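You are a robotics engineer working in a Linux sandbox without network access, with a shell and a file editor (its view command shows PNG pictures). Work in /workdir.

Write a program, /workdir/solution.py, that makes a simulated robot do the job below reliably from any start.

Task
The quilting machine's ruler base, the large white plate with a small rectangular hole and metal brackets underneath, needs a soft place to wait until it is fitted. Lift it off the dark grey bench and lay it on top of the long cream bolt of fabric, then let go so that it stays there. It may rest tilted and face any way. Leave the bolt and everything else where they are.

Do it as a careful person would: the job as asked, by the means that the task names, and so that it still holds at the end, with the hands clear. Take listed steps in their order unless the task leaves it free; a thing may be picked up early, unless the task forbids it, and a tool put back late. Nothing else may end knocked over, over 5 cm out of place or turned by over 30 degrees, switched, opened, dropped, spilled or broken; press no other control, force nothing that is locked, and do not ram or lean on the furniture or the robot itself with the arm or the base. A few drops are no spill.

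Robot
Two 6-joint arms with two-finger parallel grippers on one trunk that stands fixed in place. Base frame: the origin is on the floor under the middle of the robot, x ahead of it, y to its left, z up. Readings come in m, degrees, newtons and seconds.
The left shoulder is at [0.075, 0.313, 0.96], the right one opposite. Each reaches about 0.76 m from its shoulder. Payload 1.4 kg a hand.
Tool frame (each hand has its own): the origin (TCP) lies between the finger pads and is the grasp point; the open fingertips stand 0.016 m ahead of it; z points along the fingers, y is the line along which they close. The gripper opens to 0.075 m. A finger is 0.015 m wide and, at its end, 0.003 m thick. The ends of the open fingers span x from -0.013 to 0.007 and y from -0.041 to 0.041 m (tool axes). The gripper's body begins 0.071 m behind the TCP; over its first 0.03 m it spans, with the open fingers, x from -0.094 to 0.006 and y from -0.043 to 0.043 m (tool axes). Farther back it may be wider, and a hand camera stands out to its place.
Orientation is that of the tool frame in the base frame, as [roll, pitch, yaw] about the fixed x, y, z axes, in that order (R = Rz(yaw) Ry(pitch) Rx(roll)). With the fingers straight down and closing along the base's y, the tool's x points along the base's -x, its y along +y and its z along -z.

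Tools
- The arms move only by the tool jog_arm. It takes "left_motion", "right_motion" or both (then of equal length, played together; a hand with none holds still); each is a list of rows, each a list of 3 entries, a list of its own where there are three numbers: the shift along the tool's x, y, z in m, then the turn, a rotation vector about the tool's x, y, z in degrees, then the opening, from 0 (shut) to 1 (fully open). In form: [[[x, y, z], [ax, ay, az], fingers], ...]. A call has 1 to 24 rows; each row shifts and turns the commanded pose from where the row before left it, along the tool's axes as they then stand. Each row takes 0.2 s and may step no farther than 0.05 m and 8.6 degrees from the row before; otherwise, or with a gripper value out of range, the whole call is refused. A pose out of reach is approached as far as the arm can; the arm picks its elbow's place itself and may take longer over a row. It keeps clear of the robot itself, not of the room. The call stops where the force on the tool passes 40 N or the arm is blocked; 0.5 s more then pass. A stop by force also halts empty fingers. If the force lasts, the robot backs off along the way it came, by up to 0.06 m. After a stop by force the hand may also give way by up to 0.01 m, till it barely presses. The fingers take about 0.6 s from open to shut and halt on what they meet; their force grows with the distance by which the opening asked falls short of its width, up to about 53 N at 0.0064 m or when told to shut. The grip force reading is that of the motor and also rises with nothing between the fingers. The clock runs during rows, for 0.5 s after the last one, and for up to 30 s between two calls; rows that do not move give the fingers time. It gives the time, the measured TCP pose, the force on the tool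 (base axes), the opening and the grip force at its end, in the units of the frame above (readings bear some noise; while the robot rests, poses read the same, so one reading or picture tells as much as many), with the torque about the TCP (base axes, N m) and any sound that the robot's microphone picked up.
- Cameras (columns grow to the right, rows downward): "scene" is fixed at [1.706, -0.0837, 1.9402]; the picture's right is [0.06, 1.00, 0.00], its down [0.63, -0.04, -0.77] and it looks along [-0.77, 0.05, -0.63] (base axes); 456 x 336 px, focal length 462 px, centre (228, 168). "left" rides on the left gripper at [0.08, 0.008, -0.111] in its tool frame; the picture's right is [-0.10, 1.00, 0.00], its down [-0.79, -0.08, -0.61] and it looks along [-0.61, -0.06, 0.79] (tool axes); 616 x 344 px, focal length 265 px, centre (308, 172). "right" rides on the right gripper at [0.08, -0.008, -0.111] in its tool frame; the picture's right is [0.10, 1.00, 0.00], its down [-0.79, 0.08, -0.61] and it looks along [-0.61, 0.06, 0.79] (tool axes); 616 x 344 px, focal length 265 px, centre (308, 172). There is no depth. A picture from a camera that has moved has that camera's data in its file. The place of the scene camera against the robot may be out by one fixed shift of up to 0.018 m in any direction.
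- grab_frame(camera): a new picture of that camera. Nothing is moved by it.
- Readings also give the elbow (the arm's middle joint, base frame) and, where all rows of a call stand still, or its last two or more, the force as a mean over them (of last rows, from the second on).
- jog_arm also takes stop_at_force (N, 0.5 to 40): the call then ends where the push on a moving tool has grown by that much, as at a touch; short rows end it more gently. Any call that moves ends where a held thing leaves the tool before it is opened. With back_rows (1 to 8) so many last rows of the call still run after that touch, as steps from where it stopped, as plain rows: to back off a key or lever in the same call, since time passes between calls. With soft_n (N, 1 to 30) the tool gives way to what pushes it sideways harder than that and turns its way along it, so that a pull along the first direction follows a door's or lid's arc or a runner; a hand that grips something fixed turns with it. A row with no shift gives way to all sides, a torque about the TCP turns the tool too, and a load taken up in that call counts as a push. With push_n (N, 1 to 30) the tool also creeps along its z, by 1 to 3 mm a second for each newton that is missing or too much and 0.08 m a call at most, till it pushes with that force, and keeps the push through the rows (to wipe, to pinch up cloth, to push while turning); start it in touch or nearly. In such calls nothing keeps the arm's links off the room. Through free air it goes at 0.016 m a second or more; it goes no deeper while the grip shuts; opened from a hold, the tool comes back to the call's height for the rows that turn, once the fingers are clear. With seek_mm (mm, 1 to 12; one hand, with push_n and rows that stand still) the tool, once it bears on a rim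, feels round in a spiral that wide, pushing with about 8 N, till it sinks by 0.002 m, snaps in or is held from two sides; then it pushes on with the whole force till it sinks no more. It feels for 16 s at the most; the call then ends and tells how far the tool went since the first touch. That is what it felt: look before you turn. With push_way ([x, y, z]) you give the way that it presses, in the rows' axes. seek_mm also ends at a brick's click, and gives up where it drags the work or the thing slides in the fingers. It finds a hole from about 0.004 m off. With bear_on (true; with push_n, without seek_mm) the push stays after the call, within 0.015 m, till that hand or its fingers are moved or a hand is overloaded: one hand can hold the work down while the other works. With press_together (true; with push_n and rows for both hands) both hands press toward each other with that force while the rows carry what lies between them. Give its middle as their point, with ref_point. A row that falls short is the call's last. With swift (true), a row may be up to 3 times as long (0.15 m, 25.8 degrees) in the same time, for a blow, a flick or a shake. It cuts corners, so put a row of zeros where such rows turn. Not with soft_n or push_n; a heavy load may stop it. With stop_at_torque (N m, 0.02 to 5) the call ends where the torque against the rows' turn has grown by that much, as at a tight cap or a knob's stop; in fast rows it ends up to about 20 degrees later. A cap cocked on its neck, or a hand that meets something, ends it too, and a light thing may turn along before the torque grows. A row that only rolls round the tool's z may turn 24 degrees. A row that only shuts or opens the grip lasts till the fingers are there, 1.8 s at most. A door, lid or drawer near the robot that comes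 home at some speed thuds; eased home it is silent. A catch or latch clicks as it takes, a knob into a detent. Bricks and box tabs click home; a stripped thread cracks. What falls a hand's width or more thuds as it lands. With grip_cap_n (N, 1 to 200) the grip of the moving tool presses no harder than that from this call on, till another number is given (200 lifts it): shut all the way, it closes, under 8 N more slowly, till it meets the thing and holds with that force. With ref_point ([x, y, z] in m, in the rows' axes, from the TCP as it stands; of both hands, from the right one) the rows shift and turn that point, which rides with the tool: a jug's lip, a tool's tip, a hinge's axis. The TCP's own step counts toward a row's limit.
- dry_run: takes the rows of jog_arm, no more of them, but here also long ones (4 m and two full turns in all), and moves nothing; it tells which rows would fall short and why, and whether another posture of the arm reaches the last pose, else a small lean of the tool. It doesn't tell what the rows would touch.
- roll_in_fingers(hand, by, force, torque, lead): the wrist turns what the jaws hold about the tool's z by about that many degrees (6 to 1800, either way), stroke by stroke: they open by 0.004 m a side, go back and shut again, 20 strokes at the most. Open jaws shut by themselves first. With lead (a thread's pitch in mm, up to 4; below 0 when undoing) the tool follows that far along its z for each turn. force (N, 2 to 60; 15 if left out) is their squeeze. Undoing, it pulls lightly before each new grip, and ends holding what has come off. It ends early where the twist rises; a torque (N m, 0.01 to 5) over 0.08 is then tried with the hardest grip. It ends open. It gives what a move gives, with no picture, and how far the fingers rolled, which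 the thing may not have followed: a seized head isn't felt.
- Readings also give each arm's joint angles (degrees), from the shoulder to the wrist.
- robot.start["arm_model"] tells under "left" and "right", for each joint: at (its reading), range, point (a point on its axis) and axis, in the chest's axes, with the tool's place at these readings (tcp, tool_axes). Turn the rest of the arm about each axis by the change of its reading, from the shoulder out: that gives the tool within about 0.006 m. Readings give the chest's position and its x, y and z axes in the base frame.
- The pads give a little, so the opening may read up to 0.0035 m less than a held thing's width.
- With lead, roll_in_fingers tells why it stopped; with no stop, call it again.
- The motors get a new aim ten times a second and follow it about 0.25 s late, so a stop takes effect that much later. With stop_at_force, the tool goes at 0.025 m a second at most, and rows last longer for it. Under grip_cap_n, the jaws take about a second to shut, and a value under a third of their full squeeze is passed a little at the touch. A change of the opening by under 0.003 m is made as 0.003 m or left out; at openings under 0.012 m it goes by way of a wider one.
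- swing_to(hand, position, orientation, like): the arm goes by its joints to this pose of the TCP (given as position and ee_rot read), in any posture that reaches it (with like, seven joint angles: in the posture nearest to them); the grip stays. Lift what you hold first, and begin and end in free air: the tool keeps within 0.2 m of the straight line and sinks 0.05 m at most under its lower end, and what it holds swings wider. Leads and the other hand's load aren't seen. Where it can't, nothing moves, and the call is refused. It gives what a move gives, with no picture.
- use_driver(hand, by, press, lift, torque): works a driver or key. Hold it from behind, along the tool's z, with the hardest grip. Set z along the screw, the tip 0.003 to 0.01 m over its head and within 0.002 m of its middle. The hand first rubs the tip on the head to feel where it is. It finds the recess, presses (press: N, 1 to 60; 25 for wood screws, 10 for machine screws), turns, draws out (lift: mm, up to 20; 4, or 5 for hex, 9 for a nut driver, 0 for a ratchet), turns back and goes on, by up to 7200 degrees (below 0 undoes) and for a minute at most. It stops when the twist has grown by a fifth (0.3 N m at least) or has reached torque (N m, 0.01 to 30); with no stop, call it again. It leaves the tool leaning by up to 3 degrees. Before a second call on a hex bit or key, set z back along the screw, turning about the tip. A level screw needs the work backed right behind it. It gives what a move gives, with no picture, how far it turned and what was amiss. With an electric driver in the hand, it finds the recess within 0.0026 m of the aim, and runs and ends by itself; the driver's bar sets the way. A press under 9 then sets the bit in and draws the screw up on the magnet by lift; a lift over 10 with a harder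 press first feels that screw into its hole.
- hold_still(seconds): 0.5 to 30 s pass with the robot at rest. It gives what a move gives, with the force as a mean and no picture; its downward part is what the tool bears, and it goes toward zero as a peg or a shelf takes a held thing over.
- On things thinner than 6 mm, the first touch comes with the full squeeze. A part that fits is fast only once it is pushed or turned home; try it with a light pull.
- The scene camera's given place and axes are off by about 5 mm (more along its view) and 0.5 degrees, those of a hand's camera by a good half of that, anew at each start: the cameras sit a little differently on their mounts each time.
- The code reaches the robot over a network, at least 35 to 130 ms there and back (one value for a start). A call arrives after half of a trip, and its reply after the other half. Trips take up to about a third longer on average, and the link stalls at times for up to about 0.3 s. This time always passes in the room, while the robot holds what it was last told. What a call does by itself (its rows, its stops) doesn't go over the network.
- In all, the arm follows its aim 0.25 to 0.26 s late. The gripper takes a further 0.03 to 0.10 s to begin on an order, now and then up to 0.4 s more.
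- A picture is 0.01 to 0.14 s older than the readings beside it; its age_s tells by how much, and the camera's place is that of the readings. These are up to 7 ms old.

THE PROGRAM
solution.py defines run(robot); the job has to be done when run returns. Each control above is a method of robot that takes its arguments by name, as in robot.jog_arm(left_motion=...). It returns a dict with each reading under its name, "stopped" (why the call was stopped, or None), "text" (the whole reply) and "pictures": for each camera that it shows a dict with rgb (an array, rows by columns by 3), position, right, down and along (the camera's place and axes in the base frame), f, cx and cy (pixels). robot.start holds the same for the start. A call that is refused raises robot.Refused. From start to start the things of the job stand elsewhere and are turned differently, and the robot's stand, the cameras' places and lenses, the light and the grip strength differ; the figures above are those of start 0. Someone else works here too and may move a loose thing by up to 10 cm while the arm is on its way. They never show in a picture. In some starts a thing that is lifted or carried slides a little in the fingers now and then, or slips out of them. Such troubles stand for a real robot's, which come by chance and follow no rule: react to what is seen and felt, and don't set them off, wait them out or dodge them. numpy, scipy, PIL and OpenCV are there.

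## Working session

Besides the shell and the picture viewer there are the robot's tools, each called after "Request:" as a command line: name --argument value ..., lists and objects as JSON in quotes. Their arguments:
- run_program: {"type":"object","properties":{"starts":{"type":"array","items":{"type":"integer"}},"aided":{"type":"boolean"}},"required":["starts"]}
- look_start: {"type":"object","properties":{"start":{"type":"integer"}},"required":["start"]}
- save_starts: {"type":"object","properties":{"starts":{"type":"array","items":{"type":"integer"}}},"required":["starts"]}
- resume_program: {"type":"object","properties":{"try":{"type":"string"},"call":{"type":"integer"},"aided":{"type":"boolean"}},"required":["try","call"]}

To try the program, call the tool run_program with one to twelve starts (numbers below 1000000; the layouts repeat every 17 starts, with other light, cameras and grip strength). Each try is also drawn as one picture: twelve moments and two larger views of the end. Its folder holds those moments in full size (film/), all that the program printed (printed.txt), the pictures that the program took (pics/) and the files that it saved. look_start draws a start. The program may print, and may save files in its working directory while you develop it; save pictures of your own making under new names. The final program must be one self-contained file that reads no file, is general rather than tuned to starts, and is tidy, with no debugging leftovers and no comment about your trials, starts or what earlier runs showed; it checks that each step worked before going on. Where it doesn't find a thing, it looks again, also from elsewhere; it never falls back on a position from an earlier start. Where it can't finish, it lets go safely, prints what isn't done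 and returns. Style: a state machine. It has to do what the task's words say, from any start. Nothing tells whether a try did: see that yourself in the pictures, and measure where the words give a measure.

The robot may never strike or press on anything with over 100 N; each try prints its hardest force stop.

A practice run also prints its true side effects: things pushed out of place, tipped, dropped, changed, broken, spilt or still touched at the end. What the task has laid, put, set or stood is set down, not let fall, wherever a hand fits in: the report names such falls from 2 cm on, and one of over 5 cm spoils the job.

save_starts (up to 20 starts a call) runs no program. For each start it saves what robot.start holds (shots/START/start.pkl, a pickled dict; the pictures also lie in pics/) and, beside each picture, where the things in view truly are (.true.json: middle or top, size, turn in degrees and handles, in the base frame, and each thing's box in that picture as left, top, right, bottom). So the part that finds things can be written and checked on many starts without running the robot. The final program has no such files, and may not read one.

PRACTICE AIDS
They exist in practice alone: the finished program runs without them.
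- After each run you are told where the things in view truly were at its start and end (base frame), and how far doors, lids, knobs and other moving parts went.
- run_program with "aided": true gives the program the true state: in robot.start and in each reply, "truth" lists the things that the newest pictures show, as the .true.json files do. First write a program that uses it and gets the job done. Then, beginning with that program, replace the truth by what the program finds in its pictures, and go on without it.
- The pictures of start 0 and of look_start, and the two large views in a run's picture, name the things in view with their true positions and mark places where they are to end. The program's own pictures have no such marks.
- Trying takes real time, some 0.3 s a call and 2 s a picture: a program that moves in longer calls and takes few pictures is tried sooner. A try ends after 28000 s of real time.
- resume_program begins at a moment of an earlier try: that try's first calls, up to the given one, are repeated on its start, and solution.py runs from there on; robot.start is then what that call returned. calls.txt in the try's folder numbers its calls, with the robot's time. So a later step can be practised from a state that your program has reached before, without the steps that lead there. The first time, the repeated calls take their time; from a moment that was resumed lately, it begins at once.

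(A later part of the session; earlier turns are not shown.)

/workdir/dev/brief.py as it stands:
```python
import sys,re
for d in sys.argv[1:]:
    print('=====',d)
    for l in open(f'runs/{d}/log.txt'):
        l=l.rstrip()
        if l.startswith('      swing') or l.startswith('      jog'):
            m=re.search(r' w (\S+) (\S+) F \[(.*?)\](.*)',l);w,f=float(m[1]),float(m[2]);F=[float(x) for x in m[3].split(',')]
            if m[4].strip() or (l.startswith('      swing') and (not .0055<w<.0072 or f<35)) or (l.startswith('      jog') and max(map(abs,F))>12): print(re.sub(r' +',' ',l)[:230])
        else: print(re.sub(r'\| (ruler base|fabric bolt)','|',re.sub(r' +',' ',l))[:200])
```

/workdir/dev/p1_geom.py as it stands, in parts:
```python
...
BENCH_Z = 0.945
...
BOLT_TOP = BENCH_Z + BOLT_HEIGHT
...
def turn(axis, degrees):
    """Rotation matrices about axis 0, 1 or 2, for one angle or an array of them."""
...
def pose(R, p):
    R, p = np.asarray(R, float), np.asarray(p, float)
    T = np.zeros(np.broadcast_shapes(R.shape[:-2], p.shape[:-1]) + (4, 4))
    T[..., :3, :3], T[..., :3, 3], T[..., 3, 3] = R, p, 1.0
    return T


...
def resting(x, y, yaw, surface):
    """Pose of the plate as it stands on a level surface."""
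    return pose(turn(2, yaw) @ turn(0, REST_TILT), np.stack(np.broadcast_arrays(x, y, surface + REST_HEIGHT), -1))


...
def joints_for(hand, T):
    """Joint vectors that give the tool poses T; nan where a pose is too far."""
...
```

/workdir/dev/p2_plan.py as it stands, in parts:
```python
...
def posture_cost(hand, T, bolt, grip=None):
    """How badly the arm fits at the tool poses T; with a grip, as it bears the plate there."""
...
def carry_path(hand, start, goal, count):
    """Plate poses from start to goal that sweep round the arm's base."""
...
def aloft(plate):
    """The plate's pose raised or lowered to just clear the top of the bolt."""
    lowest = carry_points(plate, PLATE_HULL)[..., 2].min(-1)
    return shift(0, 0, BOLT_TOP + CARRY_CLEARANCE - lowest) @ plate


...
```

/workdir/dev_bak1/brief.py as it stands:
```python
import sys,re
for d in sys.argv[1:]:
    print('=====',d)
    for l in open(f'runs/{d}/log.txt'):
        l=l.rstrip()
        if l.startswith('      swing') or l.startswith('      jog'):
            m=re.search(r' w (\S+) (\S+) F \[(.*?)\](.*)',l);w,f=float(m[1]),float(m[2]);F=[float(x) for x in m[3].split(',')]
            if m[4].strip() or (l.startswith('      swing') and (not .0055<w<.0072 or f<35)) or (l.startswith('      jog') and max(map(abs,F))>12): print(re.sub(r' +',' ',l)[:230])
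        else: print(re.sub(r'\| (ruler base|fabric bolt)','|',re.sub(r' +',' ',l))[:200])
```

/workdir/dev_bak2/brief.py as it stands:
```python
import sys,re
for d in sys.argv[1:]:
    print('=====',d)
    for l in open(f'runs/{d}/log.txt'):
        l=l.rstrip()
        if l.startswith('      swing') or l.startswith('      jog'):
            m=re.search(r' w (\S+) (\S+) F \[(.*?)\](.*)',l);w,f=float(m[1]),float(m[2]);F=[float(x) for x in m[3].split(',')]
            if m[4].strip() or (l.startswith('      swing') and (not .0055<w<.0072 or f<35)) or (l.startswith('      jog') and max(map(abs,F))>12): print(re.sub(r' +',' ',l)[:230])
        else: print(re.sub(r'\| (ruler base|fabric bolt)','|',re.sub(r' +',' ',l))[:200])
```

Request:
run_program --starts '[3,5,7,9,10,11,12,14,15,16]' --aided true

```text
start 3: the program ran to its end; ended at 100 s after 109 calls; force stops 0; side effects: none; picture: runs/023_start3/film.png
truly, at the start (base frame, m): ruler base middle [0.528, 0.263, 0.974], turned 3.0 degrees; fabric bolt middle [0.709, -0.194, 0.967], turned 144.0 degrees; clamp bracket middle [0.478, 0.29, 1.001], slid to 0.0 (shut -0.002, open 0.0); left bench drawer middle [0.525, 0.474, 0.847], slid to 0.0 (shut 0.0, open 0.34); terry wiping pad middle [0.65, 0.59, 0.956]
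truly, at the end (base frame, m): ruler base middle [0.671, -0.156, 1.016], turned 23.0 degrees; fabric bolt middle [0.709, -0.194, 0.966], turned 144.0 degrees
truly, parts that move: clamp bracket slides from -2 (shut) to 0 (open) mm: 0 at the start, 0 to 0 on the way, -0 at the end; left bench drawer slides from 0 (shut) to 340 (open) mm: 0 at the start, 0 to 0 on the way, 0 at the end; knurled clamp knob turns from 0 (shut) to 1584 (open) degrees: 0 at the start, 0 to 1.3 on the way, 1.1 at the end; right bench drawer slides from 0 (shut) to 340 (open) mm: 0 at the start, 0 to 0 on the way, 0 at the end
Done: the ruler base lies on the bolt.

start 5: the program ran to its end; ended at 238 s after 244 calls; force stops 0; side effects: none; picture: runs/023_start5/film.png
truly, at the start (base frame, m): ruler base middle [0.578, 0.263, 0.974], turned 3.0 degrees; fabric bolt middle [0.767, -0.182, 0.967], turned 154.0 degrees; knurled clamp knob middle [0.525, 0.305, 0.958], turned to 0.0 degrees (shut 0.0, open 1584.0); left bench drawer middle [0.575, 0.474, 0.847], slid to 0.0 (shut 0.0, open 0.34)
truly, at the end (base frame, m): ruler base middle [0.745, -0.171, 1.017], turned 54.0 degrees; fabric bolt middle [0.767, -0.182, 0.966], turned 154.0 degrees; clamp bracket middle [0.693, -0.193, 1.043], slid to -0.0 (shut -0.002, open 0.0); knurled clamp knob middle [0.679, -0.186, 1.0], turned to 0.1 degrees (shut 0.0, open 1584.0)
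truly, parts that move: knurled clamp knob turns from 0 (shut) to 1584 (open) degrees: 0 at the start, 0 to 0.6 on the way, 0.1 at the end; left bench drawer slides from 0 (shut) to 340 (open) mm: 0 at the start, 0 to 0 on the way, 0 at the end; clamp bracket slides from -2 (shut) to 0 (open) mm: 0 at the start, 0 to 0 on the way, -0 at the end; right bench drawer slides from 0 (shut) to 340 (open) mm: 0 at the start, 0 to 0 on the way, 0 at the end
carry: the plate slipped from the grip
carry: the plate can't be brought to its goal in this grip
carry: the plate can't be brought to its goal in this grip
Done: the ruler base lies on the bolt.

start 7: the program ran to its end; ended at 133 s after 129 calls; force stops 0; side effects: none; picture: runs/023_start7/film.png
truly, at the start (base frame, m): ruler base middle [0.578, 0.213, 0.974], turned 3.0 degrees; fabric bolt middle [0.798, -0.216, 0.967], turned 22.0 degrees; clamp bracket middle [0.528, 0.24, 1.001], slid to 0.0 (shut -0.002, open 0.0); knurled clamp knob middle [0.525, 0.255, 0.958], turned to 0.0 degrees (shut 0.0, open 1584.0); left bench drawer middle [0.575, 0.424, 0.847], slid to 0.0 (shut 0.0, open 0.34); hex key middle [0.7, 0.4, 0.947], turned -80.0 degrees
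truly, at the end (base frame, m): ruler base middle [0.714, -0.245, 1.017], turned -39.0 degrees; fabric bolt middle [0.798, -0.216, 0.966], turned 22.0 degrees
truly, parts that move: clamp bracket slides from -2 (shut) to 0 (open) mm: 0 at the start, 0 to 0 on the way, 0 at the end; knurled clamp knob turns from 0 (shut) to 1584 (open) degrees: 0 at the start, 0 to 4.3 on the way, 4.3 at the end; left bench drawer slides from 0 (shut) to 340 (open) mm: 0 at the start, 0 to 0 on the way, 0 at the end; right bench drawer slides from 0 (shut) to 340 (open) mm: 0 at the start, 0 to 0 on the way, 0 at the end
carry: the plate slipped from the grip
Done: the ruler base lies on the bolt.

start 9: the program ran to its end; ended at 218 s after 224 calls; force stops 0; side effects: none; picture: runs/023_start9/film.png
truly, at the start (base frame, m): ruler base middle [0.528, 0.263, 0.974], turned 3.0 degrees; fabric bolt middle [0.693, -0.229, 0.967], turned 26.0 degrees; clamp bracket middle [0.478, 0.29, 1.001], slid to 0.0 (shut -0.002, open 0.0); left bench drawer middle [0.525, 0.474, 0.847], slid to 0.0 (shut 0.0, open 0.34); hex key middle [0.65, 0.45, 0.947], turned -80.0 degrees
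truly, at the end (base frame, m): ruler base middle [0.631, -0.28, 1.017], turned -24.0 degrees; fabric bolt middle [0.693, -0.229, 0.966], turned 26.0 degrees; clamp bracket middle [0.599, -0.233, 1.043], slid to -0.0 (shut -0.002, open 0.0); knurled clamp knob middle [0.603, -0.218, 1.0], turned to 0.0 degrees (shut 0.0, open 1584.0); right bench drawer middle [0.525, -0.094, 0.847], slid to 0.0 (shut 0.0, open 0.34)
truly, parts that move: clamp bracket slides from -2 (shut) to 0 (open) mm: 0 at the start, 0 to 0 on the way, -0 at the end; left bench drawer slides from 0 (shut) to 340 (open) mm: 0 at the start, 0 to 0 on the way, 0 at the end; knurled clamp knob turns from 0 (shut) to 1584 (open) degrees: 0 at the start, 0 to 2.6 on the way, 0 at the end; right bench drawer slides from 0 (shut) to 340 (open) mm: 0 at the start, 0 to 0 on the way, 0 at the end
carry: the plate slipped from the grip
carry: the plate can't be brought to its goal in this grip
Done: the ruler base lies on the bolt.

start 10: the program ran to its end; ended at 232 s after 226 calls; force stops 0; side effects: none; picture: runs/023_start10/film.png
truly, at the start (base frame, m): ruler base middle [0.578, 0.269, 0.974], turned 0.0 degrees; fabric bolt middle [0.757, -0.098, 0.967], turned -29.0 degrees; clamp bracket middle [0.53, 0.298, 1.001], slid to 0.0 (shut -0.002, open 0.0); knurled clamp knob middle [0.527, 0.313, 0.958], turned to 0.0 degrees (shut 0.0, open 1584.0); left bench drawer middle [0.575, 0.474, 0.847], slid to 0.0 (shut 0.0, open 0.34)
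truly, at the end (base frame, m): ruler base middle [0.747, -0.101, 1.017], turned 71.0 degrees; fabric bolt middle [0.756, -0.101, 0.966], turned -29.0 degrees
truly, parts that move: clamp bracket slides from -2 (shut) to 0 (open) mm: 0 at the start, -0.1 to 0 on the way, 0 at the end; knurled clamp knob turns from 0 (shut) to 1584 (open) degrees: 0 at the start, 0 to 2.9 on the way, 2.9 at the end; left bench drawer slides from 0 (shut) to 340 (open) mm: 0 at the start, 0 to 0 on the way, 0 at the end; right bench drawer slides from 0 (shut) to 340 (open) mm: 0 at the start, 0 to 0 on the way, 0 at the end
carry: the plate slipped from the grip
carry: the plate slipped from the grip
Done: the ruler base lies on the bolt.

start 11: the program ran to its end; ended at 127 s after 141 calls; force stops 0; side effects: none; picture: runs/023_start11/film.png
truly, at the start (base frame, m): ruler base middle [0.578, 0.313, 0.974], turned 3.0 degrees; fabric bolt middle [0.708, -0.162, 0.967], turned 148.0 degrees; clamp bracket middle [0.528, 0.34, 1.001], slid to 0.0 (shut -0.002, open 0.0); knurled clamp knob middle [0.525, 0.355, 0.958], turned to 0.0 degrees (shut 0.0, open 1584.0); left bench drawer middle [0.575, 0.524, 0.847], slid to 0.0 (shut 0.0, open 0.34); hex key middle [0.7, 0.5, 0.947], turned -80.0 degrees
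truly, at the end (base frame, m): ruler base middle [0.66, -0.13, 1.016], turned 31.0 degrees; fabric bolt middle [0.708, -0.162, 0.966], turned 148.0 degrees; clamp bracket middle [0.603, -0.13, 1.043], slid to 0.0 (shut -0.002, open 0.0)
truly, parts that move: clamp bracket slides from -2 (shut) to 0 (open) mm: 0 at the start, 0 to 0 on the way, 0 at the end; knurled clamp knob turns from 0 (shut) to 1584 (open) degrees: 0 at the start, 0 to 0 on the way, 0 at the end; left bench drawer slides from 0 (shut) to 340 (open) mm: 0 at the start, 0 to 0 on the way, 0 at the end
carry: the plate slipped from the grip
Done: the ruler base lies on the bolt.

start 12: the program ran to its end; ended at 142 s after 143 calls; force stops 0; side effects: none; picture: runs/023_start12/film.png
truly, at the start (base frame, m): ruler base middle [0.528, 0.218, 0.974], turned 0.0 degrees; fabric bolt middle [0.65, -0.173, 0.967], turned -37.0 degrees; clamp bracket middle [0.48, 0.248, 1.001], slid to -0.0 (shut -0.002, open 0.0); left bench drawer middle [0.525, 0.424, 0.847], slid to 0.0 (shut 0.0, open 0.34); hex key middle [0.65, 0.4, 0.947], turned -80.0 degrees; terry wiping pad middle [0.65, 0.54, 0.956]
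truly, at the end (base frame, m): ruler base middle [0.626, -0.147, 1.017], turned 31.0 degrees; fabric bolt middle [0.65, -0.173, 0.966], turned -37.0 degrees; clamp bracket middle [0.569, -0.147, 1.043], slid to 0.0 (shut -0.002, open 0.0)
truly, parts that move: clamp bracket slides from -2 (shut) to 0 (open) mm: -0 at the start, -0 to -0 on the way, 0 at the end; left bench drawer slides from 0 (shut) to 340 (open) mm: 0 at the start, 0 to 0 on the way, 0 at the end; knurled clamp knob turns from 0 (shut) to 1584 (open) degrees: 0 at the start, 0 to 0.3 on the way, 0.3 at the end; right bench drawer slides from 0 (shut) to 340 (open) mm: 0 at the start, 0 to 0 on the way, 0 at the end
carry: the plate slipped from the grip
Done: the ruler base lies on the bolt.

start 14: the program ran to its end; ended at 78 s after 78 calls; force stops 0; side effects: none; picture: runs/023_start14/film.png
truly, at the start (base frame, m): ruler base middle [0.578, 0.213, 0.974], turned 3.0 degrees; fabric bolt middle [0.723, -0.237, 0.967], turned 132.0 degrees; clamp bracket middle [0.528, 0.24, 1.001], slid to 0.0 (shut -0.002, open 0.0); knurled clamp knob middle [0.525, 0.255, 0.958], turned to 0.0 degrees (shut 0.0, open 1584.0); left bench drawer middle [0.575, 0.424, 0.847], slid to 0.0 (shut 0.0, open 0.34); hex key middle [0.7, 0.4, 0.947], turned -80.0 degrees
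truly, at the end (base frame, m): ruler base middle [0.676, -0.222, 1.017], turned 51.0 degrees; fabric bolt middle [0.723, -0.237, 0.966], turned 132.0 degrees
truly, parts that move: clamp bracket slides from -2 (shut) to 0 (open) mm: 0 at the start, 0 to 0 on the way, -0 at the end; knurled clamp knob turns from 0 (shut) to 1584 (open) degrees: 0 at the start, 0 to 0.7 on the way, 0.7 at the end; left bench drawer slides from 0 (shut) to 340 (open) mm: 0 at the start, 0 to 0 on the way, 0 at the end
carry: the plate slipped from the grip
Done: the ruler base lies on the bolt.

start 15: the program ran to its end; ended at 87 s after 93 calls; force stops 0; side effects: none; picture: runs/023_start15/film.png
truly, at the start (base frame, m): ruler base middle [0.528, 0.263, 0.974], turned 3.0 degrees; fabric bolt middle [0.621, -0.195, 0.967], turned 82.0 degrees; clamp bracket middle [0.478, 0.29, 1.001], slid to 0.0 (shut -0.002, open 0.0); left bench drawer middle [0.525, 0.474, 0.847], slid to 0.0 (shut 0.0, open 0.34); terry wiping pad middle [0.65, 0.59, 0.956]
truly, at the end (base frame, m): ruler base middle [0.625, -0.181, 1.017], turned -9.0 degrees; fabric bolt middle [0.621, -0.195, 0.966], turned 82.0 degrees
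truly, parts that move: clamp bracket slides from -2 (shut) to 0 (open) mm: 0 at the start, 0 to 0 on the way, 0 at the end; left bench drawer slides from 0 (shut) to 340 (open) mm: 0 at the start, 0 to 0 on the way, 0 at the end; knurled clamp knob turns from 0 (shut) to 1584 (open) degrees: 0 at the start, 0 to 0 on the way, 0 at the end; right bench drawer slides from 0 (shut) to 340 (open) mm: 0 at the start, 0 to 0 on the way, 0 at the end
Done: the ruler base lies on the bolt.

start 16: the program ran to its end; ended at 92 s after 101 calls; force stops 1, the hardest at 40 N; side effects: none; picture: runs/023_start16/film.png
truly, at the start (base frame, m): ruler base middle [0.528, 0.263, 0.974], turned 3.0 degrees; fabric bolt middle [0.628, -0.203, 0.967], turned 138.0 degrees; clamp bracket middle [0.478, 0.29, 1.001], slid to 0.0 (shut -0.002, open 0.0); left bench drawer middle [0.525, 0.474, 0.847], slid to 0.0 (shut 0.0, open 0.34); hex key middle [0.65, 0.45, 0.947], turned -80.0 degrees
truly, at the end (base frame, m): ruler base middle [0.599, -0.181, 1.017], turned 26.0 degrees; fabric bolt middle [0.628, -0.205, 0.966], turned 138.0 degrees; clamp bracket middle [0.542, -0.176, 1.043], slid to 0.0 (shut -0.002, open 0.0)
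truly, parts that move: clamp bracket slides from -2 (shut) to 0 (open) mm: 0 at the start, 0 to 0 on the way, 0 at the end; left bench drawer slides from 0 (shut) to 340 (open) mm: 0 at the start, 0 to 0 on the way, 0 at the end; knurled clamp knob turns from 0 (shut) to 1584 (open) degrees: 0 at the start, 0 to 1.7 on the way, 1.2 at the end
Done: the ruler base lies on the bolt.
```

```bash
cd /workdir && python3 dev/brief.py 023_start5 023_start9 023_start10| grep -E "=====|FAULT|truth|look|plan|TROUBLE|^[a-z_]+ t=|swing|align" | sed 's/| \[[^]]*\] yaw [^ ]* tilt -\?0\(\.[0-9]\)\?/|/; s/ cpu=.*//; s/bolt=//; s/ tilt 25.2$//' | cut -c1-150 | awk '/=====/{p=0;print} /FAULT now/{p=1} p' | grep -v -E "^(carry|survey|let_go|recover|withdraw|finish)" | head -150
```

```text
===== 023_start5
 FAULT now [0.684 0.03 1.092] yaw 18.8
 swing l t 48.8 q [ 25.5 1.3 103.1 -32. 100.8 74.9] off [ 0.3 0.5 -0.6 -0.2 0.7 0.3] e [-0.002 0.002 -0.001] w 0.0 43.6 F [-5.6, 3.6, -3.3]
 TROUBLE the plate slipped from the grip
 truth | [0.668, 0.062, 0.983] yaw 20.0 tilt 12 |
 v9 look 2 | [0.665 0.06 1.025] yaw 19.9 tilt 11.6 q 1.48 d 0.02 | q 1.08 d 0.13
prepare t=54.6
 plan right True cost 0.60 grip [-0.12 0.045 -0.004] hd -15.0 droop 0.0 roll -0.0 along -0.00 skew 0 goal [ 0.76 -0.176 1.057] yaw 63.3
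approach t=65.5
 truth | [0.668, 0.062, 0.983] yaw 20.0 tilt 12 |
 v10 align q 1.00 [-0.001 0.003 0.001] [-1.6 -1.3 -2.8]
 v11 look 2 | [0.665 0.062 1.021] yaw 19.7 tilt 11.5 q 1.44 d 0.05 | q 1.10 d 0.09
 v12 align q 0.47 [-0.005 0.007 -0.005] [-6.2 0.6 3. ]
take t=75.5
 truth | [0.668, 0.062, 0.983] yaw 20.0 tilt 12 |
 v13 look 2 | [0.665 0.061 1.021] yaw 19.6 tilt 11.6 q 1.50 d 0.02 | q 1.15 d 0.06
 truth | [0.672, 0.063, 0.983] yaw 19.0 tilt 12 |
 v14 look 2 | [0.669 0.062 1.021] yaw 18.3 tilt 11.6 q 1.32 d 0.09 | q 1.13 d 0.05
lift t=83.5
 truth | [0.674, 0.065, 1.05] yaw 18.0 tilt 13 |
 v15 look 2 | [0.672 0.063 1.088] yaw 17.7 tilt 12.9 q 1.32 d 0.09 | q 0.95 d 0.11
 plan right True cost 8.54 grip [-0.124 0.044 0.025] hd -12.7 droop 5.5 roll 1.0 along -0.02 skew -10 goal [ 0.74 -0.168 1.057] yaw 73.4
 truth | [0.673, 0.07, 1.06] yaw 17.0 tilt 25 |
 v16 look 2 | [0.672 0.059 1.098] yaw 17.6 tilt 25.5 q 0.93 d 0.08 | q 1.03 d 0.07
 plan None
 TROUBLE the plate can't be brought to its goal in this grip
 truth | [0.67, 0.07, 0.983] yaw 18.0 tilt 12 |
 v17 look 2 | [0.667 0.068 1.021] yaw 17.5 tilt 11.6 q 1.49 d 0.03 | q 1.13 d 0.07
prepare t=111.4
 plan right True cost 0.75 grip [-0.12 0.045 -0.004] hd -15.0 droop 0.0 roll -0.0 along -0.00 skew 0 goal [ 0.758 -0.177 1.057] yaw 63.3
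approach t=116.0
 truth | [0.67, 0.07, 0.983] yaw 18.0 tilt 12 |
 v18 align q 0.88 [-0.001 0.002 0. ] [ 0.2 -1.5 -1.3]
 v19 look 2 | [0.667 0.07 1.022] yaw 17.5 tilt 11.6 q 1.37 d 0.04 | q 1.13 d 0.08
 v20 align q 0.46 [-0.002 0.006 -0.003] [ 0.8 -0.4 -1.2]
take t=117.9
 truth | [0.67, 0.07, 0.983] yaw 18.0 tilt 12 |
 v21 look 2 | [0.667 0.07 1.022] yaw 17.5 tilt 11.6 q 1.44 d 0.03 | q 1.14 d 0.07
 truth | [0.674, 0.071, 0.983] yaw 16.0 tilt 12 |
 v22 look 2 | [0.671 0.071 1.021] yaw 16.2 tilt 11.6 q 1.26 d 0.09 | q 1.13 d 0.06
lift t=125.8
 truth | [0.675, 0.073, 1.05] yaw 16.0 tilt 13 |
 v23 look 2 | [0.674 0.072 1.089] yaw 16.3 tilt 12.9 q 1.25 d 0.11 | q 0.96 d 0.10
 plan None
 TROUBLE the plate can't be brought to its goal in this grip
 truth | [0.666, 0.073, 0.983] yaw 17.0 tilt 12 |
 v24 look 2 | [0.663 0.073 1.022] yaw 16.2 tilt 11.6 q 1.42 d 0.03 | q 1.14 d 0.07
prepare t=150.2
 plan right True cost 0.63 grip [-0.127 0.02 -0.004] hd -5.0 droop 0.0 roll -0.0 along -0.00 skew 10 goal [ 0.758 -0.177 1.057] yaw 53.5
approach t=154.0
 truth | [0.666, 0.073, 0.983] yaw 17.0 tilt 12 |
 v25 align q 0.95 [-0.001 0.001 0.001] [ 0.1 -1.1 -1.6]
 v26 look 2 | [0.663 0.074 1.021] yaw 16.2 tilt 11.6 q 1.43 d 0.03 | q 1.09 d 0.07
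 v27 align q 0.42 [0.008 0.002 0.005] [-1.4 -1.2 -2.3]
take t=169.2
 truth | [0.666, 0.073, 0.983] yaw 17.0 tilt 12 |
 v28 look 2 | [0.663 0.074 1.021] yaw 16.2 tilt 11.6 q 1.48 d 0.02 | q 1.08 d 0.07
 truth | [0.666, 0.073, 0.983] yaw 17.0 tilt 12 |
 v29 look 2 | [0.663 0.074 1.021] yaw 16.2 tilt 11.5 q 1.30 d 0.08 | q 1.09 d 0.06
lift t=177.2
 truth | [0.665, 0.077, 1.05] yaw 17.0 tilt 12 |
 v30 look 2 | [0.665 0.078 1.088] yaw 16.9 tilt 12.6 q 1.24 d 0.10 | q 1.02 d 0.08
 plan right True cost 0.02 grip [-0.133 0.01 0.024] hd -2.7 droop 5.7 roll -0.9 along -0.00 skew 10 goal [ 0.758 -0.176 1.057] yaw 53.5
 truth | [0.663, 0.083, 1.061] yaw 16.0 tilt 26 |
 v31 look 2 | [0.664 0.075 1.095] yaw 16.1 tilt 25.5 q 1.25 d 0.12 | q 1.05 d 0.07
 plan right True cost 0.02 grip [-0.131 0.014 0.027] hd -1.8 droop 5.4 roll -1.5 along -0.00 skew 10 goal [ 0.758 -0.176 1.057] yaw 53.6
 truth | [0.718, -0.041, 1.054] yaw 34.0 tilt 30 |
 v32 look 2 | [ 0.725 -0.051 1.088] yaw 34.3 tilt 30.2 q 0.92 d 0.06 | q 0.67 d 0.18
 plan right True cost 0.02 grip [-0.131 0.023 0.024] hd -0.8 droop 6.0 roll 3.5 along -0.00 skew 10 goal [ 0.758 -0.176 1.057] yaw 53.6
 truth | [0.749, -0.17, 1.068] yaw 54.0 tilt 28 |
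 v33 look 2 | [ 0.76 -0.176 1.101] yaw 53.8 tilt 28.2 q 0.92 d 0.06 | q 0.60 d 0.16
 plan right True cost 0.04 grip [-0.132 0.026 0.018] hd -2.2 droop 3.5 roll 6.2 along -0.00 skew 10 goal [ 0.759 -0.177 1.057] yaw 53.7
 truth | [0.749, -0.171, 1.053] yaw 55.0 tilt 25 |
 v34 look 2 | [ 0.759 -0.174 1.087] yaw 54.6 tilt 25.4 q 0.92 d 0.06 | q 0.62 d 0.14
 plan right True cost 0.02 grip [-0.132 0.025 0.019] hd -2.4 droop 3.6 roll 6.3 along -0.00 skew 10 goal [ 0.758 -0.177 1.057] yaw 53.8
set_down t=215.4
 truth | [0.745, -0.171, 1.019] yaw 54.0 tilt 26 |
 v35 look 2 | [ 0.755 -0.175 1.053] yaw 54.1 tilt 26.1 q 0.92 d 0.06 | q 0.70 d 0.13
 truth | [0.745, -0.171, 1.017] yaw 54.0 tilt 25 |
 v36 look 2 | [ 0.755 -0.174 1.051] yaw 54.2 tilt 26.1 q 1.00 d 0.05 | q 0.78 d 0.06
 truth | [0.745, -0.171, 1.017] yaw 54.0 tilt 25 |
 v37 align q 0.79 [ 0. -0.001 0. ] [0.4 0.6 3.2]
 v38 look 3 | [ 0.755 -0.174 1.051] yaw 54.2 tilt 26.0 q 1.40 d 0.04 | q 0.85 d 0.10
===== 023_start9
 FAULT now [ 0.645 -0.22 1.092] yaw -42.6
 swing l t 65.7 q [ 25.1 36.9 61.9 -30.2 61. 65.8] off [ 0.2 0.8 -0.3 0.4 -0.1 0.1] e [-0.002 0.004 0.007] w 0.0 41.1 F [-10.8, 4.7, -3.8]
 TROUBLE the plate slipped from the grip
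 truth | [0.67, -0.113, 1.0] yaw 24.0 tilt 18 | [0.693, -0.229, 0.966] yaw 26.0 tilt 1
 v12 look 2 | [ 0.65 -0.098 1.038] yaw -156.4 tilt 18.0 q 0.91 d 0.07 | q 0.66 d 0.13
prepare t=71.9
 plan right True cost 0.70 grip [ 0.136 0.09 -0.004] hd -145.0 droop 0.0 roll 0.0 along 0.00 skew -5 goal [ 0.678 -0.226 1.057] yaw 121.2
approach t=81.1
 truth | [0.67, -0.113, 1.0] yaw 24.0 tilt 18 | [0.693, -0.229, 0.966] yaw 26.0 tilt 1
 v13 align q 0.75 [-0.003 0.003 0.001] [-5.9 3.3 -0.5]
 v14 look 2 | [ 0.652 -0.1 1.035] yaw -157.1 tilt 17.4 q 1.37 d 0.06 | q 0.51 d 0.16
 v15 align q 0.45 [-0.006 -0.005 0.002] [-2.3 4.4 -0.6]
take t=89.2
 truth | [0.67, -0.113, 1.0] yaw 24.0 tilt 18 | [0.693, -0.229, 0.966] yaw 26.0 tilt 1
 v16 look 2 | [ 0.652 -0.101 1.035] yaw -157.1 tilt 17.5 q 1.36 d 0.07 | q 0.47 d 0.19
 truth | [0.67, -0.113, 1.0] yaw 24.0 tilt 18 | [0.693, -0.229, 0.966] yaw 26.0 tilt 1
 v17 look 2 | [ 0.652 -0.1 1.035] yaw -157.2 tilt 17.6 q 1.22 d 0.14 | q 0.39 d 0.22
lift t=98.3
 swing r t 102.5 q [-10.4 27.8 74.3 5.8 22.9 50.1] off [-0.2 -2.6 -2. -4.5 -4.2 1.5] e [ 0.016 -0.004 -0.045] w 0.0278 4.2 F [0.1, 0.8, -6.4]
 truth | [0.659, -0.101, 1.052] yaw 29.0 tilt 22 |
 v18 look 2 | [ 0.641 -0.086 1.086] yaw -151.8 tilt 22.0 q 1.22 d 0.16 | q 0.47 d 0.13
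 plan right True cost 0.05 grip [0.129 0.1 0.004] hd -151.5 droop 5.8 roll -5.3 along -0.00 skew -5 goal [ 0.678 -0.226 1.057] yaw 120.8
 truth | [0.68, -0.146, 1.055] yaw -24.0 tilt 26 |
 v19 look 2 | [ 0.678 -0.131 1.09 ] yaw 155.5 tilt 25.8 q 1.19 d 0.12 | q 0.30 d 0.30
 plan right True cost 1.71 grip [0.125 0.097 0.009] hd 172.2 droop 1.7 roll 2.2 along -0.00 skew -35 goal [ 0.679 -0.227 1.057] yaw 151.4
 swing r t 145.9 q [ 30.5 6.1 104.9 -17.4 154.2 75.6] off [-0.4 -1.4 -1.2 -5.2 2.1 1.9] e [ 0.004 0.011 -0.039] w 0.0122 2.3 F [-1.5, 0.1, -4.9]
 truth | [0.683, -0.138, 1.055] yaw -18.0 tilt 23 |
 v20 look 2 | [ 0.679 -0.123 1.091] yaw 161.2 tilt 24.1 q 1.18 d 0.13 | q 0.23 d 0.30
 plan right True cost 2.83 grip [0.127 0.101 0.009] hd 162.0 droop 1.8 roll 3.1 along -0.00 skew -50 goal [ 0.674 -0.219 1.057] yaw 164.3
 truth | [0.688, -0.139, 1.049] yaw -17.0 tilt 26 |
 v21 look 2 | [ 0.68 -0.12 1.083] yaw 161.7 tilt 26.8 q 1.21 d 0.13 | q 0.24 d 0.36
 plan right True cost 2.21 grip [0.128 0.103 0.008] hd 161.5 droop 2.3 roll 3.9 along -0.00 skew -50 goal [ 0.676 -0.226 1.057] yaw 165.9
 truth | [0.684, -0.244, 1.052] yaw -12.0 tilt 23 |
 v22 look 2 | [ 0.673 -0.224 1.091] yaw 167.4 tilt 22.3 q 1.11 d 0.20 | q 0.43 d 0.26
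 plan right True cost 2.47 grip [0.128 0.103 0.013] hd 159.1 droop 3.3 roll 1.4 along -0.00 skew -50 goal [ 0.678 -0.229 1.057] yaw 166.5
set_down t=167.1
 truth | [0.684, -0.248, 1.049] yaw -12.0 tilt 20 |
 v23 look 2 | [ 0.671 -0.231 1.087] yaw 167.9 tilt 19.8 q 1.11 d 0.19 | q 0.41 d 0.29
lift t=177.0
 truth | [0.684, -0.248, 1.05] yaw -11.0 tilt 21 |
 v24 look 2 | [ 0.671 -0.229 1.089] yaw 168.3 tilt 20.2 q 1.11 d 0.19 | q 0.42 d 0.26
 plan None
 TROUBLE the plate can't be brought to its goal in this grip
 truth | [0.668, -0.266, 1.031] yaw -27.0 tilt 5 |
 v25 look 2 | [ 0.651 -0.264 1.075] yaw 153.0 tilt 5.1 q 1.29 d 0.12 | q 0.41 d 0.24
 truth | [0.631, -0.28, 1.017] yaw -24.0 tilt 25 |
 v26 align q 0.75 [-0.001 0. 0. ] [-2.9 -4.4 2. ]
 v27 look 3 | [ 0.61 -0.295 1.053] yaw 155.4 tilt 24.6 q 1.66 d 0.15 | q 0.45 d 0.43
===== 023_start10
 FAULT now [0.704 0.026 1.092] yaw 23.9
 swing l t 56.0 q [ 30.7 3.9 99.1 -31.3 115. 74.2] off [ 0.3 0.7 -0.5 0.1 0.5 0.4] e [-0.002 0.003 0.002] w 0.0 43.3 F [-6.3, 3.8, -4.4]
 TROUBLE the plate slipped from the grip
 truth | [0.686, 0.081, 1.004] yaw 29.0 tilt 27 |
 truth | [0.686, 0.081, 1.004] yaw 29.0 tilt 27 |
 v11 align q 0.90 [-0. 0. -0.] [ 1.8 -2. -1.6]
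 v12 align q 0.58 [-0. 0. 0.001] [-0.4 -1.1 0.3]
 v13 look 3 | [0.713 0.087 1.043] yaw 28.9 tilt 27.5 q 1.45 d 0.03 | q 1.20 d 0.12
prepare t=85.0
 plan left True cost 1.15 grip [-0.136 0.09 -0.004] hd -35.0 droop 0.0 roll -0.0 along -0.04 skew 25 goal [ 0.729 -0.083 1.057] yaw 36.6
approach t=89.0
 truth | [0.686, 0.081, 1.004] yaw 29.0 tilt 27 |
 v14 align q 0.59 [-0. -0. 0.] [ 0.1 1. -0.1]
 v15 look 2 | [0.711 0.09 1.039] yaw 28.8 tilt 27.3 q 1.00 d 0.05 | q 1.04 d 0.07
 v16 align q 0.51 [ 0.002 -0.007 -0.003] [ 1.3 -0.5 0.2]
take t=101.3
 truth | [0.686, 0.081, 1.004] yaw 29.0 tilt 27 |
```

```bash
cd /workdir && cat > dev/after.sh <<'E'
#!/bin/sh
# condensed log from the first line that matches $1
pat=$1; shift
python3 dev/brief.py "$@" | sed 's/| \[[^]]*\] yaw [^ ]* tilt -\?0\(\.[0-9]\)\?/|/; s/ cpu=.*//; s/bolt=//; s/ tilt 25.2$//' | grep -v -E "^(carry|survey|let_go|recover|withdraw|finish| search)" | cut -c1-160 | awk -v pat="$pat" '/=====/{p=0;print} $0~pat{p=1} p' | uniq
E
sh dev/after.sh "take t=101" 023_start10 | head -24; sh dev/after.sh "FAULT now" 023_start16 | head -20; grep -A3 "FAULT now" runs/023_start16/log.txt | cut -c1-200
```

```text
===== 023_start10
take t=101.3
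 truth | [0.686, 0.081, 1.004] yaw 29.0 tilt 27 |
 v17 look 2 | [0.711 0.09 1.039] yaw 28.8 tilt 27.3 q 1.00 d 0.05 | q 1.03 d 0.08
 truth | [0.686, 0.081, 1.004] yaw 29.0 tilt 27 |
 v18 look 2 | [0.712 0.089 1.041] yaw 28.8 tilt 27.4 q 0.92 d 0.09 | q 1.02 d 0.08
lift t=109.4
 truth | [0.679, 0.083, 1.081] yaw 29.0 tilt 31 |
 v19 look 2 | [0.708 0.089 1.116] yaw 29.6 tilt 30.9 q 0.93 d 0.09 | q 1.05 d 0.07
 plan left True cost 0.38 grip [-0.143 0.097 0.001] hd -37.1 droop 4.7 roll -0.5 along -0.04 skew 25 goal [ 0.73 -0.083 1.057] yaw 36.7
 swing l t 119.5 q [ 18.4 7.5 78.6 16.8 95.9 100.9] off [ -0.1 -2.5 -2.5 -10.4 0.6 1.4] e [ 0.013 -0.008 -0.087] w 0.0219 0.0 F [3.6, -1.5, -1.3]
 TROUBLE the plate slipped from the grip
 truth | [0.695, 0.106, 0.983] yaw 31.0 tilt 12 |
 v20 look 2 | [0.706 0.101 1.02 ] yaw 30.8 tilt 11.4 q 1.36 d 0.03 | q 1.08 d 0.06
prepare t=125.3
 plan right True cost 1.47 grip [-0.123 0.113 -0.004] hd -30.0 droop 0.0 roll -0.0 along -0.00 skew -10 goal [ 0.766 -0.103 1.057] yaw 71.5
approach t=139.1
 truth | [0.695, 0.106, 0.983] yaw 31.0 tilt 12 |
 v21 align q 0.96 [-0.001 0.003 0.001] [-2. -0.6 -1.3]
 v22 look 2 | [0.706 0.101 1.023] yaw 30.7 tilt 11.7 q 1.48 d 0.04 | q 1.01 d 0.08
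 v23 align q 0.53 [-0.003 0.009 -0.003] [ 0.3 1.1 -1.4]
take t=147.3
 truth | [0.695, 0.106, 0.983] yaw 31.0 tilt 12 |
 v24 look 2 | [0.706 0.101 1.023] yaw 30.7 tilt 11.7 q 1.48 d 0.04 | q 1.03 d 0.06
===== 023_start16
 FAULT now [0.551 0.182 1.092] yaw 7.0
 stopped in row 1 (left hand): the force on the tool passed its limit at 40 N (the readings are from after the stop); the commanded pose is now the measured one
 None 0.0062 [0.4089, 0.2725, 1.084]
 truth | [0.592, 0.115, 1.042] yaw 10.0 tilt 25 |
 v8 look 2 | [0.589 0.085 1.08 ] yaw 9.7 tilt 24.6 q 1.27 d 0.06 | q 0.97 d 0.15
 plan left True cost 0.18 grip [-0.135 0.117 -0.017] hd -32.0 droop 2.0 roll 1.5 along -0.02 skew 20 goal [ 0.604 -0.205 1.057] yaw 27.4
 truth | [0.611, -0.027, 1.064] yaw 18.0 tilt 24 |
 v9 look 2 | [ 0.611 -0.057 1.103] yaw 17.8 tilt 24.0 q 1.29 d 0.04 | q 0.65 d 0.18
 plan left True cost 0.17 grip [-0.131 0.118 -0.02 ] hd -31.3 droop 1.5 roll 1.1 along -0.02 skew 20 goal [ 0.604 -0.205 1.057] yaw 27.3
 truth | [0.595, -0.179, 1.048] yaw 27.0 tilt 24 |
 v10 look 2 | [ 0.598 -0.208 1.088] yaw 27.2 tilt 24.3 q 1.32 d 0.07 | q 0.36 d 0.15
 plan left True cost 0.20 grip [-0.125 0.118 -0.017] hd -30.8 droop 2.0 roll -0.3 along -0.02 skew 20 goal [ 0.603 -0.207 1.057] yaw 27.8
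set_down t=66.7
 truth | [0.598, -0.182, 1.02] yaw 26.0 tilt 25 |
 v11 look 2 | [ 0.598 -0.214 1.06 ] yaw 25.9 tilt 25.5 q 1.35 d 0.06 | q 0.37 d 0.15
 truth | [0.599, -0.181, 1.017] yaw 26.0 tilt 26 |
 v12 look 2 | [ 0.6 -0.213 1.057] yaw 26.1 tilt 25.8 q 1.42 d 0.03 | q 0.38 d 0.13
 truth | [0.599, -0.181, 1.017] yaw 26.0 tilt 26 |
 v13 align q 0.10 [-0.001 -0. 0. ] [-3.5 -0.7 1.5]
   FAULT now [0.551 0.182 1.092] yaw 7.0 tilt 25.2
      stopped in row 1 (left hand): the force on the tool passed its limit at 40 N (the readings are from after the stop); the commanded pose is now the measured one 0.0372 [0.408 0.262 1.116]
      None 0.0062 [0.4089, 0.2725, 1.084]
      swing l t 35.4 q [-15.3 -24.4 131.9  -0.7  52.8  59.6] off [  0.6  -3.3  -3.5 -16.5  -3.9   3.3] e [ 0.006  0.013 -0.097] w 0.0066 54.1 F [-1.3, 1.0, -7.3]  
```

```bash
cd /workdir && grep -n -A14 "lift t=125" runs/023_start5/log.txt | cut -c1-170 | tail -8; python3 - <<'E'
exec(open('dev/tplan.py').read().split("if __name__")[0])
B=pose(turn(2,-26),[.76,-.176,BENCH_Z])
P=pose(turn(2,16.3)@turn(0,12.9),[.674,.072,1.089])
def G(p,hd,droop,roll,up):
    z=turn(2,hd)[:,0];y=np.array([0,0,up]);x=np.cross(y,z);R=np.stack([x,y,z],1)
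    R=R@turn(0,-droop*up)@turn(2,roll*up)
    return pose(R,p)
goal=resting(.758,-.177,63.3,BOLT_TOP)
for up in (1,-1):
  for g in (G([-.12,.045,-.004],-15,0,0,up),G([-.124,.044,.025],-12.7,5.5,1,up)):
    path=carry_path('right',aloft(P),aloft(goal),6)
    print(up,g[2,2],g[2,0]);print(joints_for('right',path@g).round(0)); print(posture_cost('right',path@g,B,g))
E
```

```text
169-      swing r t 131.3 q [ 44.5  29.3  99.1 -38.4 131.4 102.8] off [ -0.1  -5.6  -4.4 -14.7   0.2   2.3] e [ 0.024  0.025 -0.149] w 0.0061 57.1 F [-0.1, 0.0, -13.7]  
170-      swing r t 132.1 q [ 44.4  28.1  96.7 -34.8 131.3 102.9] off [ -0.   -5.9  -4.2 -14.6   0.3   2.2] e [ 0.026  0.028 -0.149] w 0.0061 57.3 F [1.5, 2.6, -15.4]  
171-      swing r t 132.9 q [ 44.4  26.9  95.  -31.9 131.2 102.9] off [  0.   -5.9  -4.4 -14.3   0.5   2.2] e [ 0.028  0.029 -0.149] w 0.0061 56.7 F [-0.5, 0.4, -14.0]  
172-carry t=132.9 cpu=12.0
173-     truth | ruler base [0.675, 0.073, 1.05] yaw 16.0 tilt 13 | fabric bolt [0.767, -0.182, 0.967] yaw 154.0 tilt 0
174-   v23 look 2 | [0.674 0.072 1.089] yaw 16.3 tilt 12.9 q 1.25 d 0.11 | [ 0.758 -0.176  0.945] yaw -26.5 tilt 0.0 q 0.96 d 0.10
175-   plan None
176-  TROUBLE the plate can't be brought to its goal in this grip
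1 0.0 0.0
[[ 46.  29.  92. -27. 134. 106.]
 [ 34.  22. 103. -31. 113. 106.]
 [ 20.  20. 105. -31.  89. 107.]
 [  7.  24.  99. -28.  67. 107.]
 [ -4.  33.  85. -20.  46. 106.]
 [-13.  48.  58.  -3.  28. 103.]]
[0.126 0.185 0.25  0.271 0.18  0.009]
1 0.09584575252022398 0.01737205902003089
[[ 45.  28.  95. -36. 132. 101.]
 [ 32.  21. 104. -37. 110. 105.]
 [ 19.  20. 105. -37.  87. 108.]
 [  5.  25.  98. -34.  65. 111.]
 [ -5.  35.  82. -28.  45. 113.]
 [-13.  52.  54. -15.  27. 115.]]
[0.    0.12  0.466 0.996 1.627   inf]
-1 0.0 0.0
[[ 53.  44.  64. -12. 141. -73.]
 [ 43.  29.  87. -21. 122. -73.]
 [ 31.  20.  99. -25. 101. -72.]
 [ 18.  18. 102. -24.  77. -72.]
 [  4.  21.  96. -20.  54. -72.]
 [ -8.  30.  81.  -9.  33. -75.]]
[0. 0. 0. 0. 0. 0.]
-1 0.09584575252022398 0.01737205902003089
[[ 52.  41.  70. -24. 139. -81.]
 [ 42.  27.  90. -29. 120. -77.]
 [ 30.  19. 100. -31.  99. -74.]
 [ 16.  17. 102. -30.  75. -71.]
 [  2.  22.  95. -27.  52. -69.]
 [ -9.  32.  79. -20.  32. -67.]]
[0. 0. 0. 0. 0. 0.]
```

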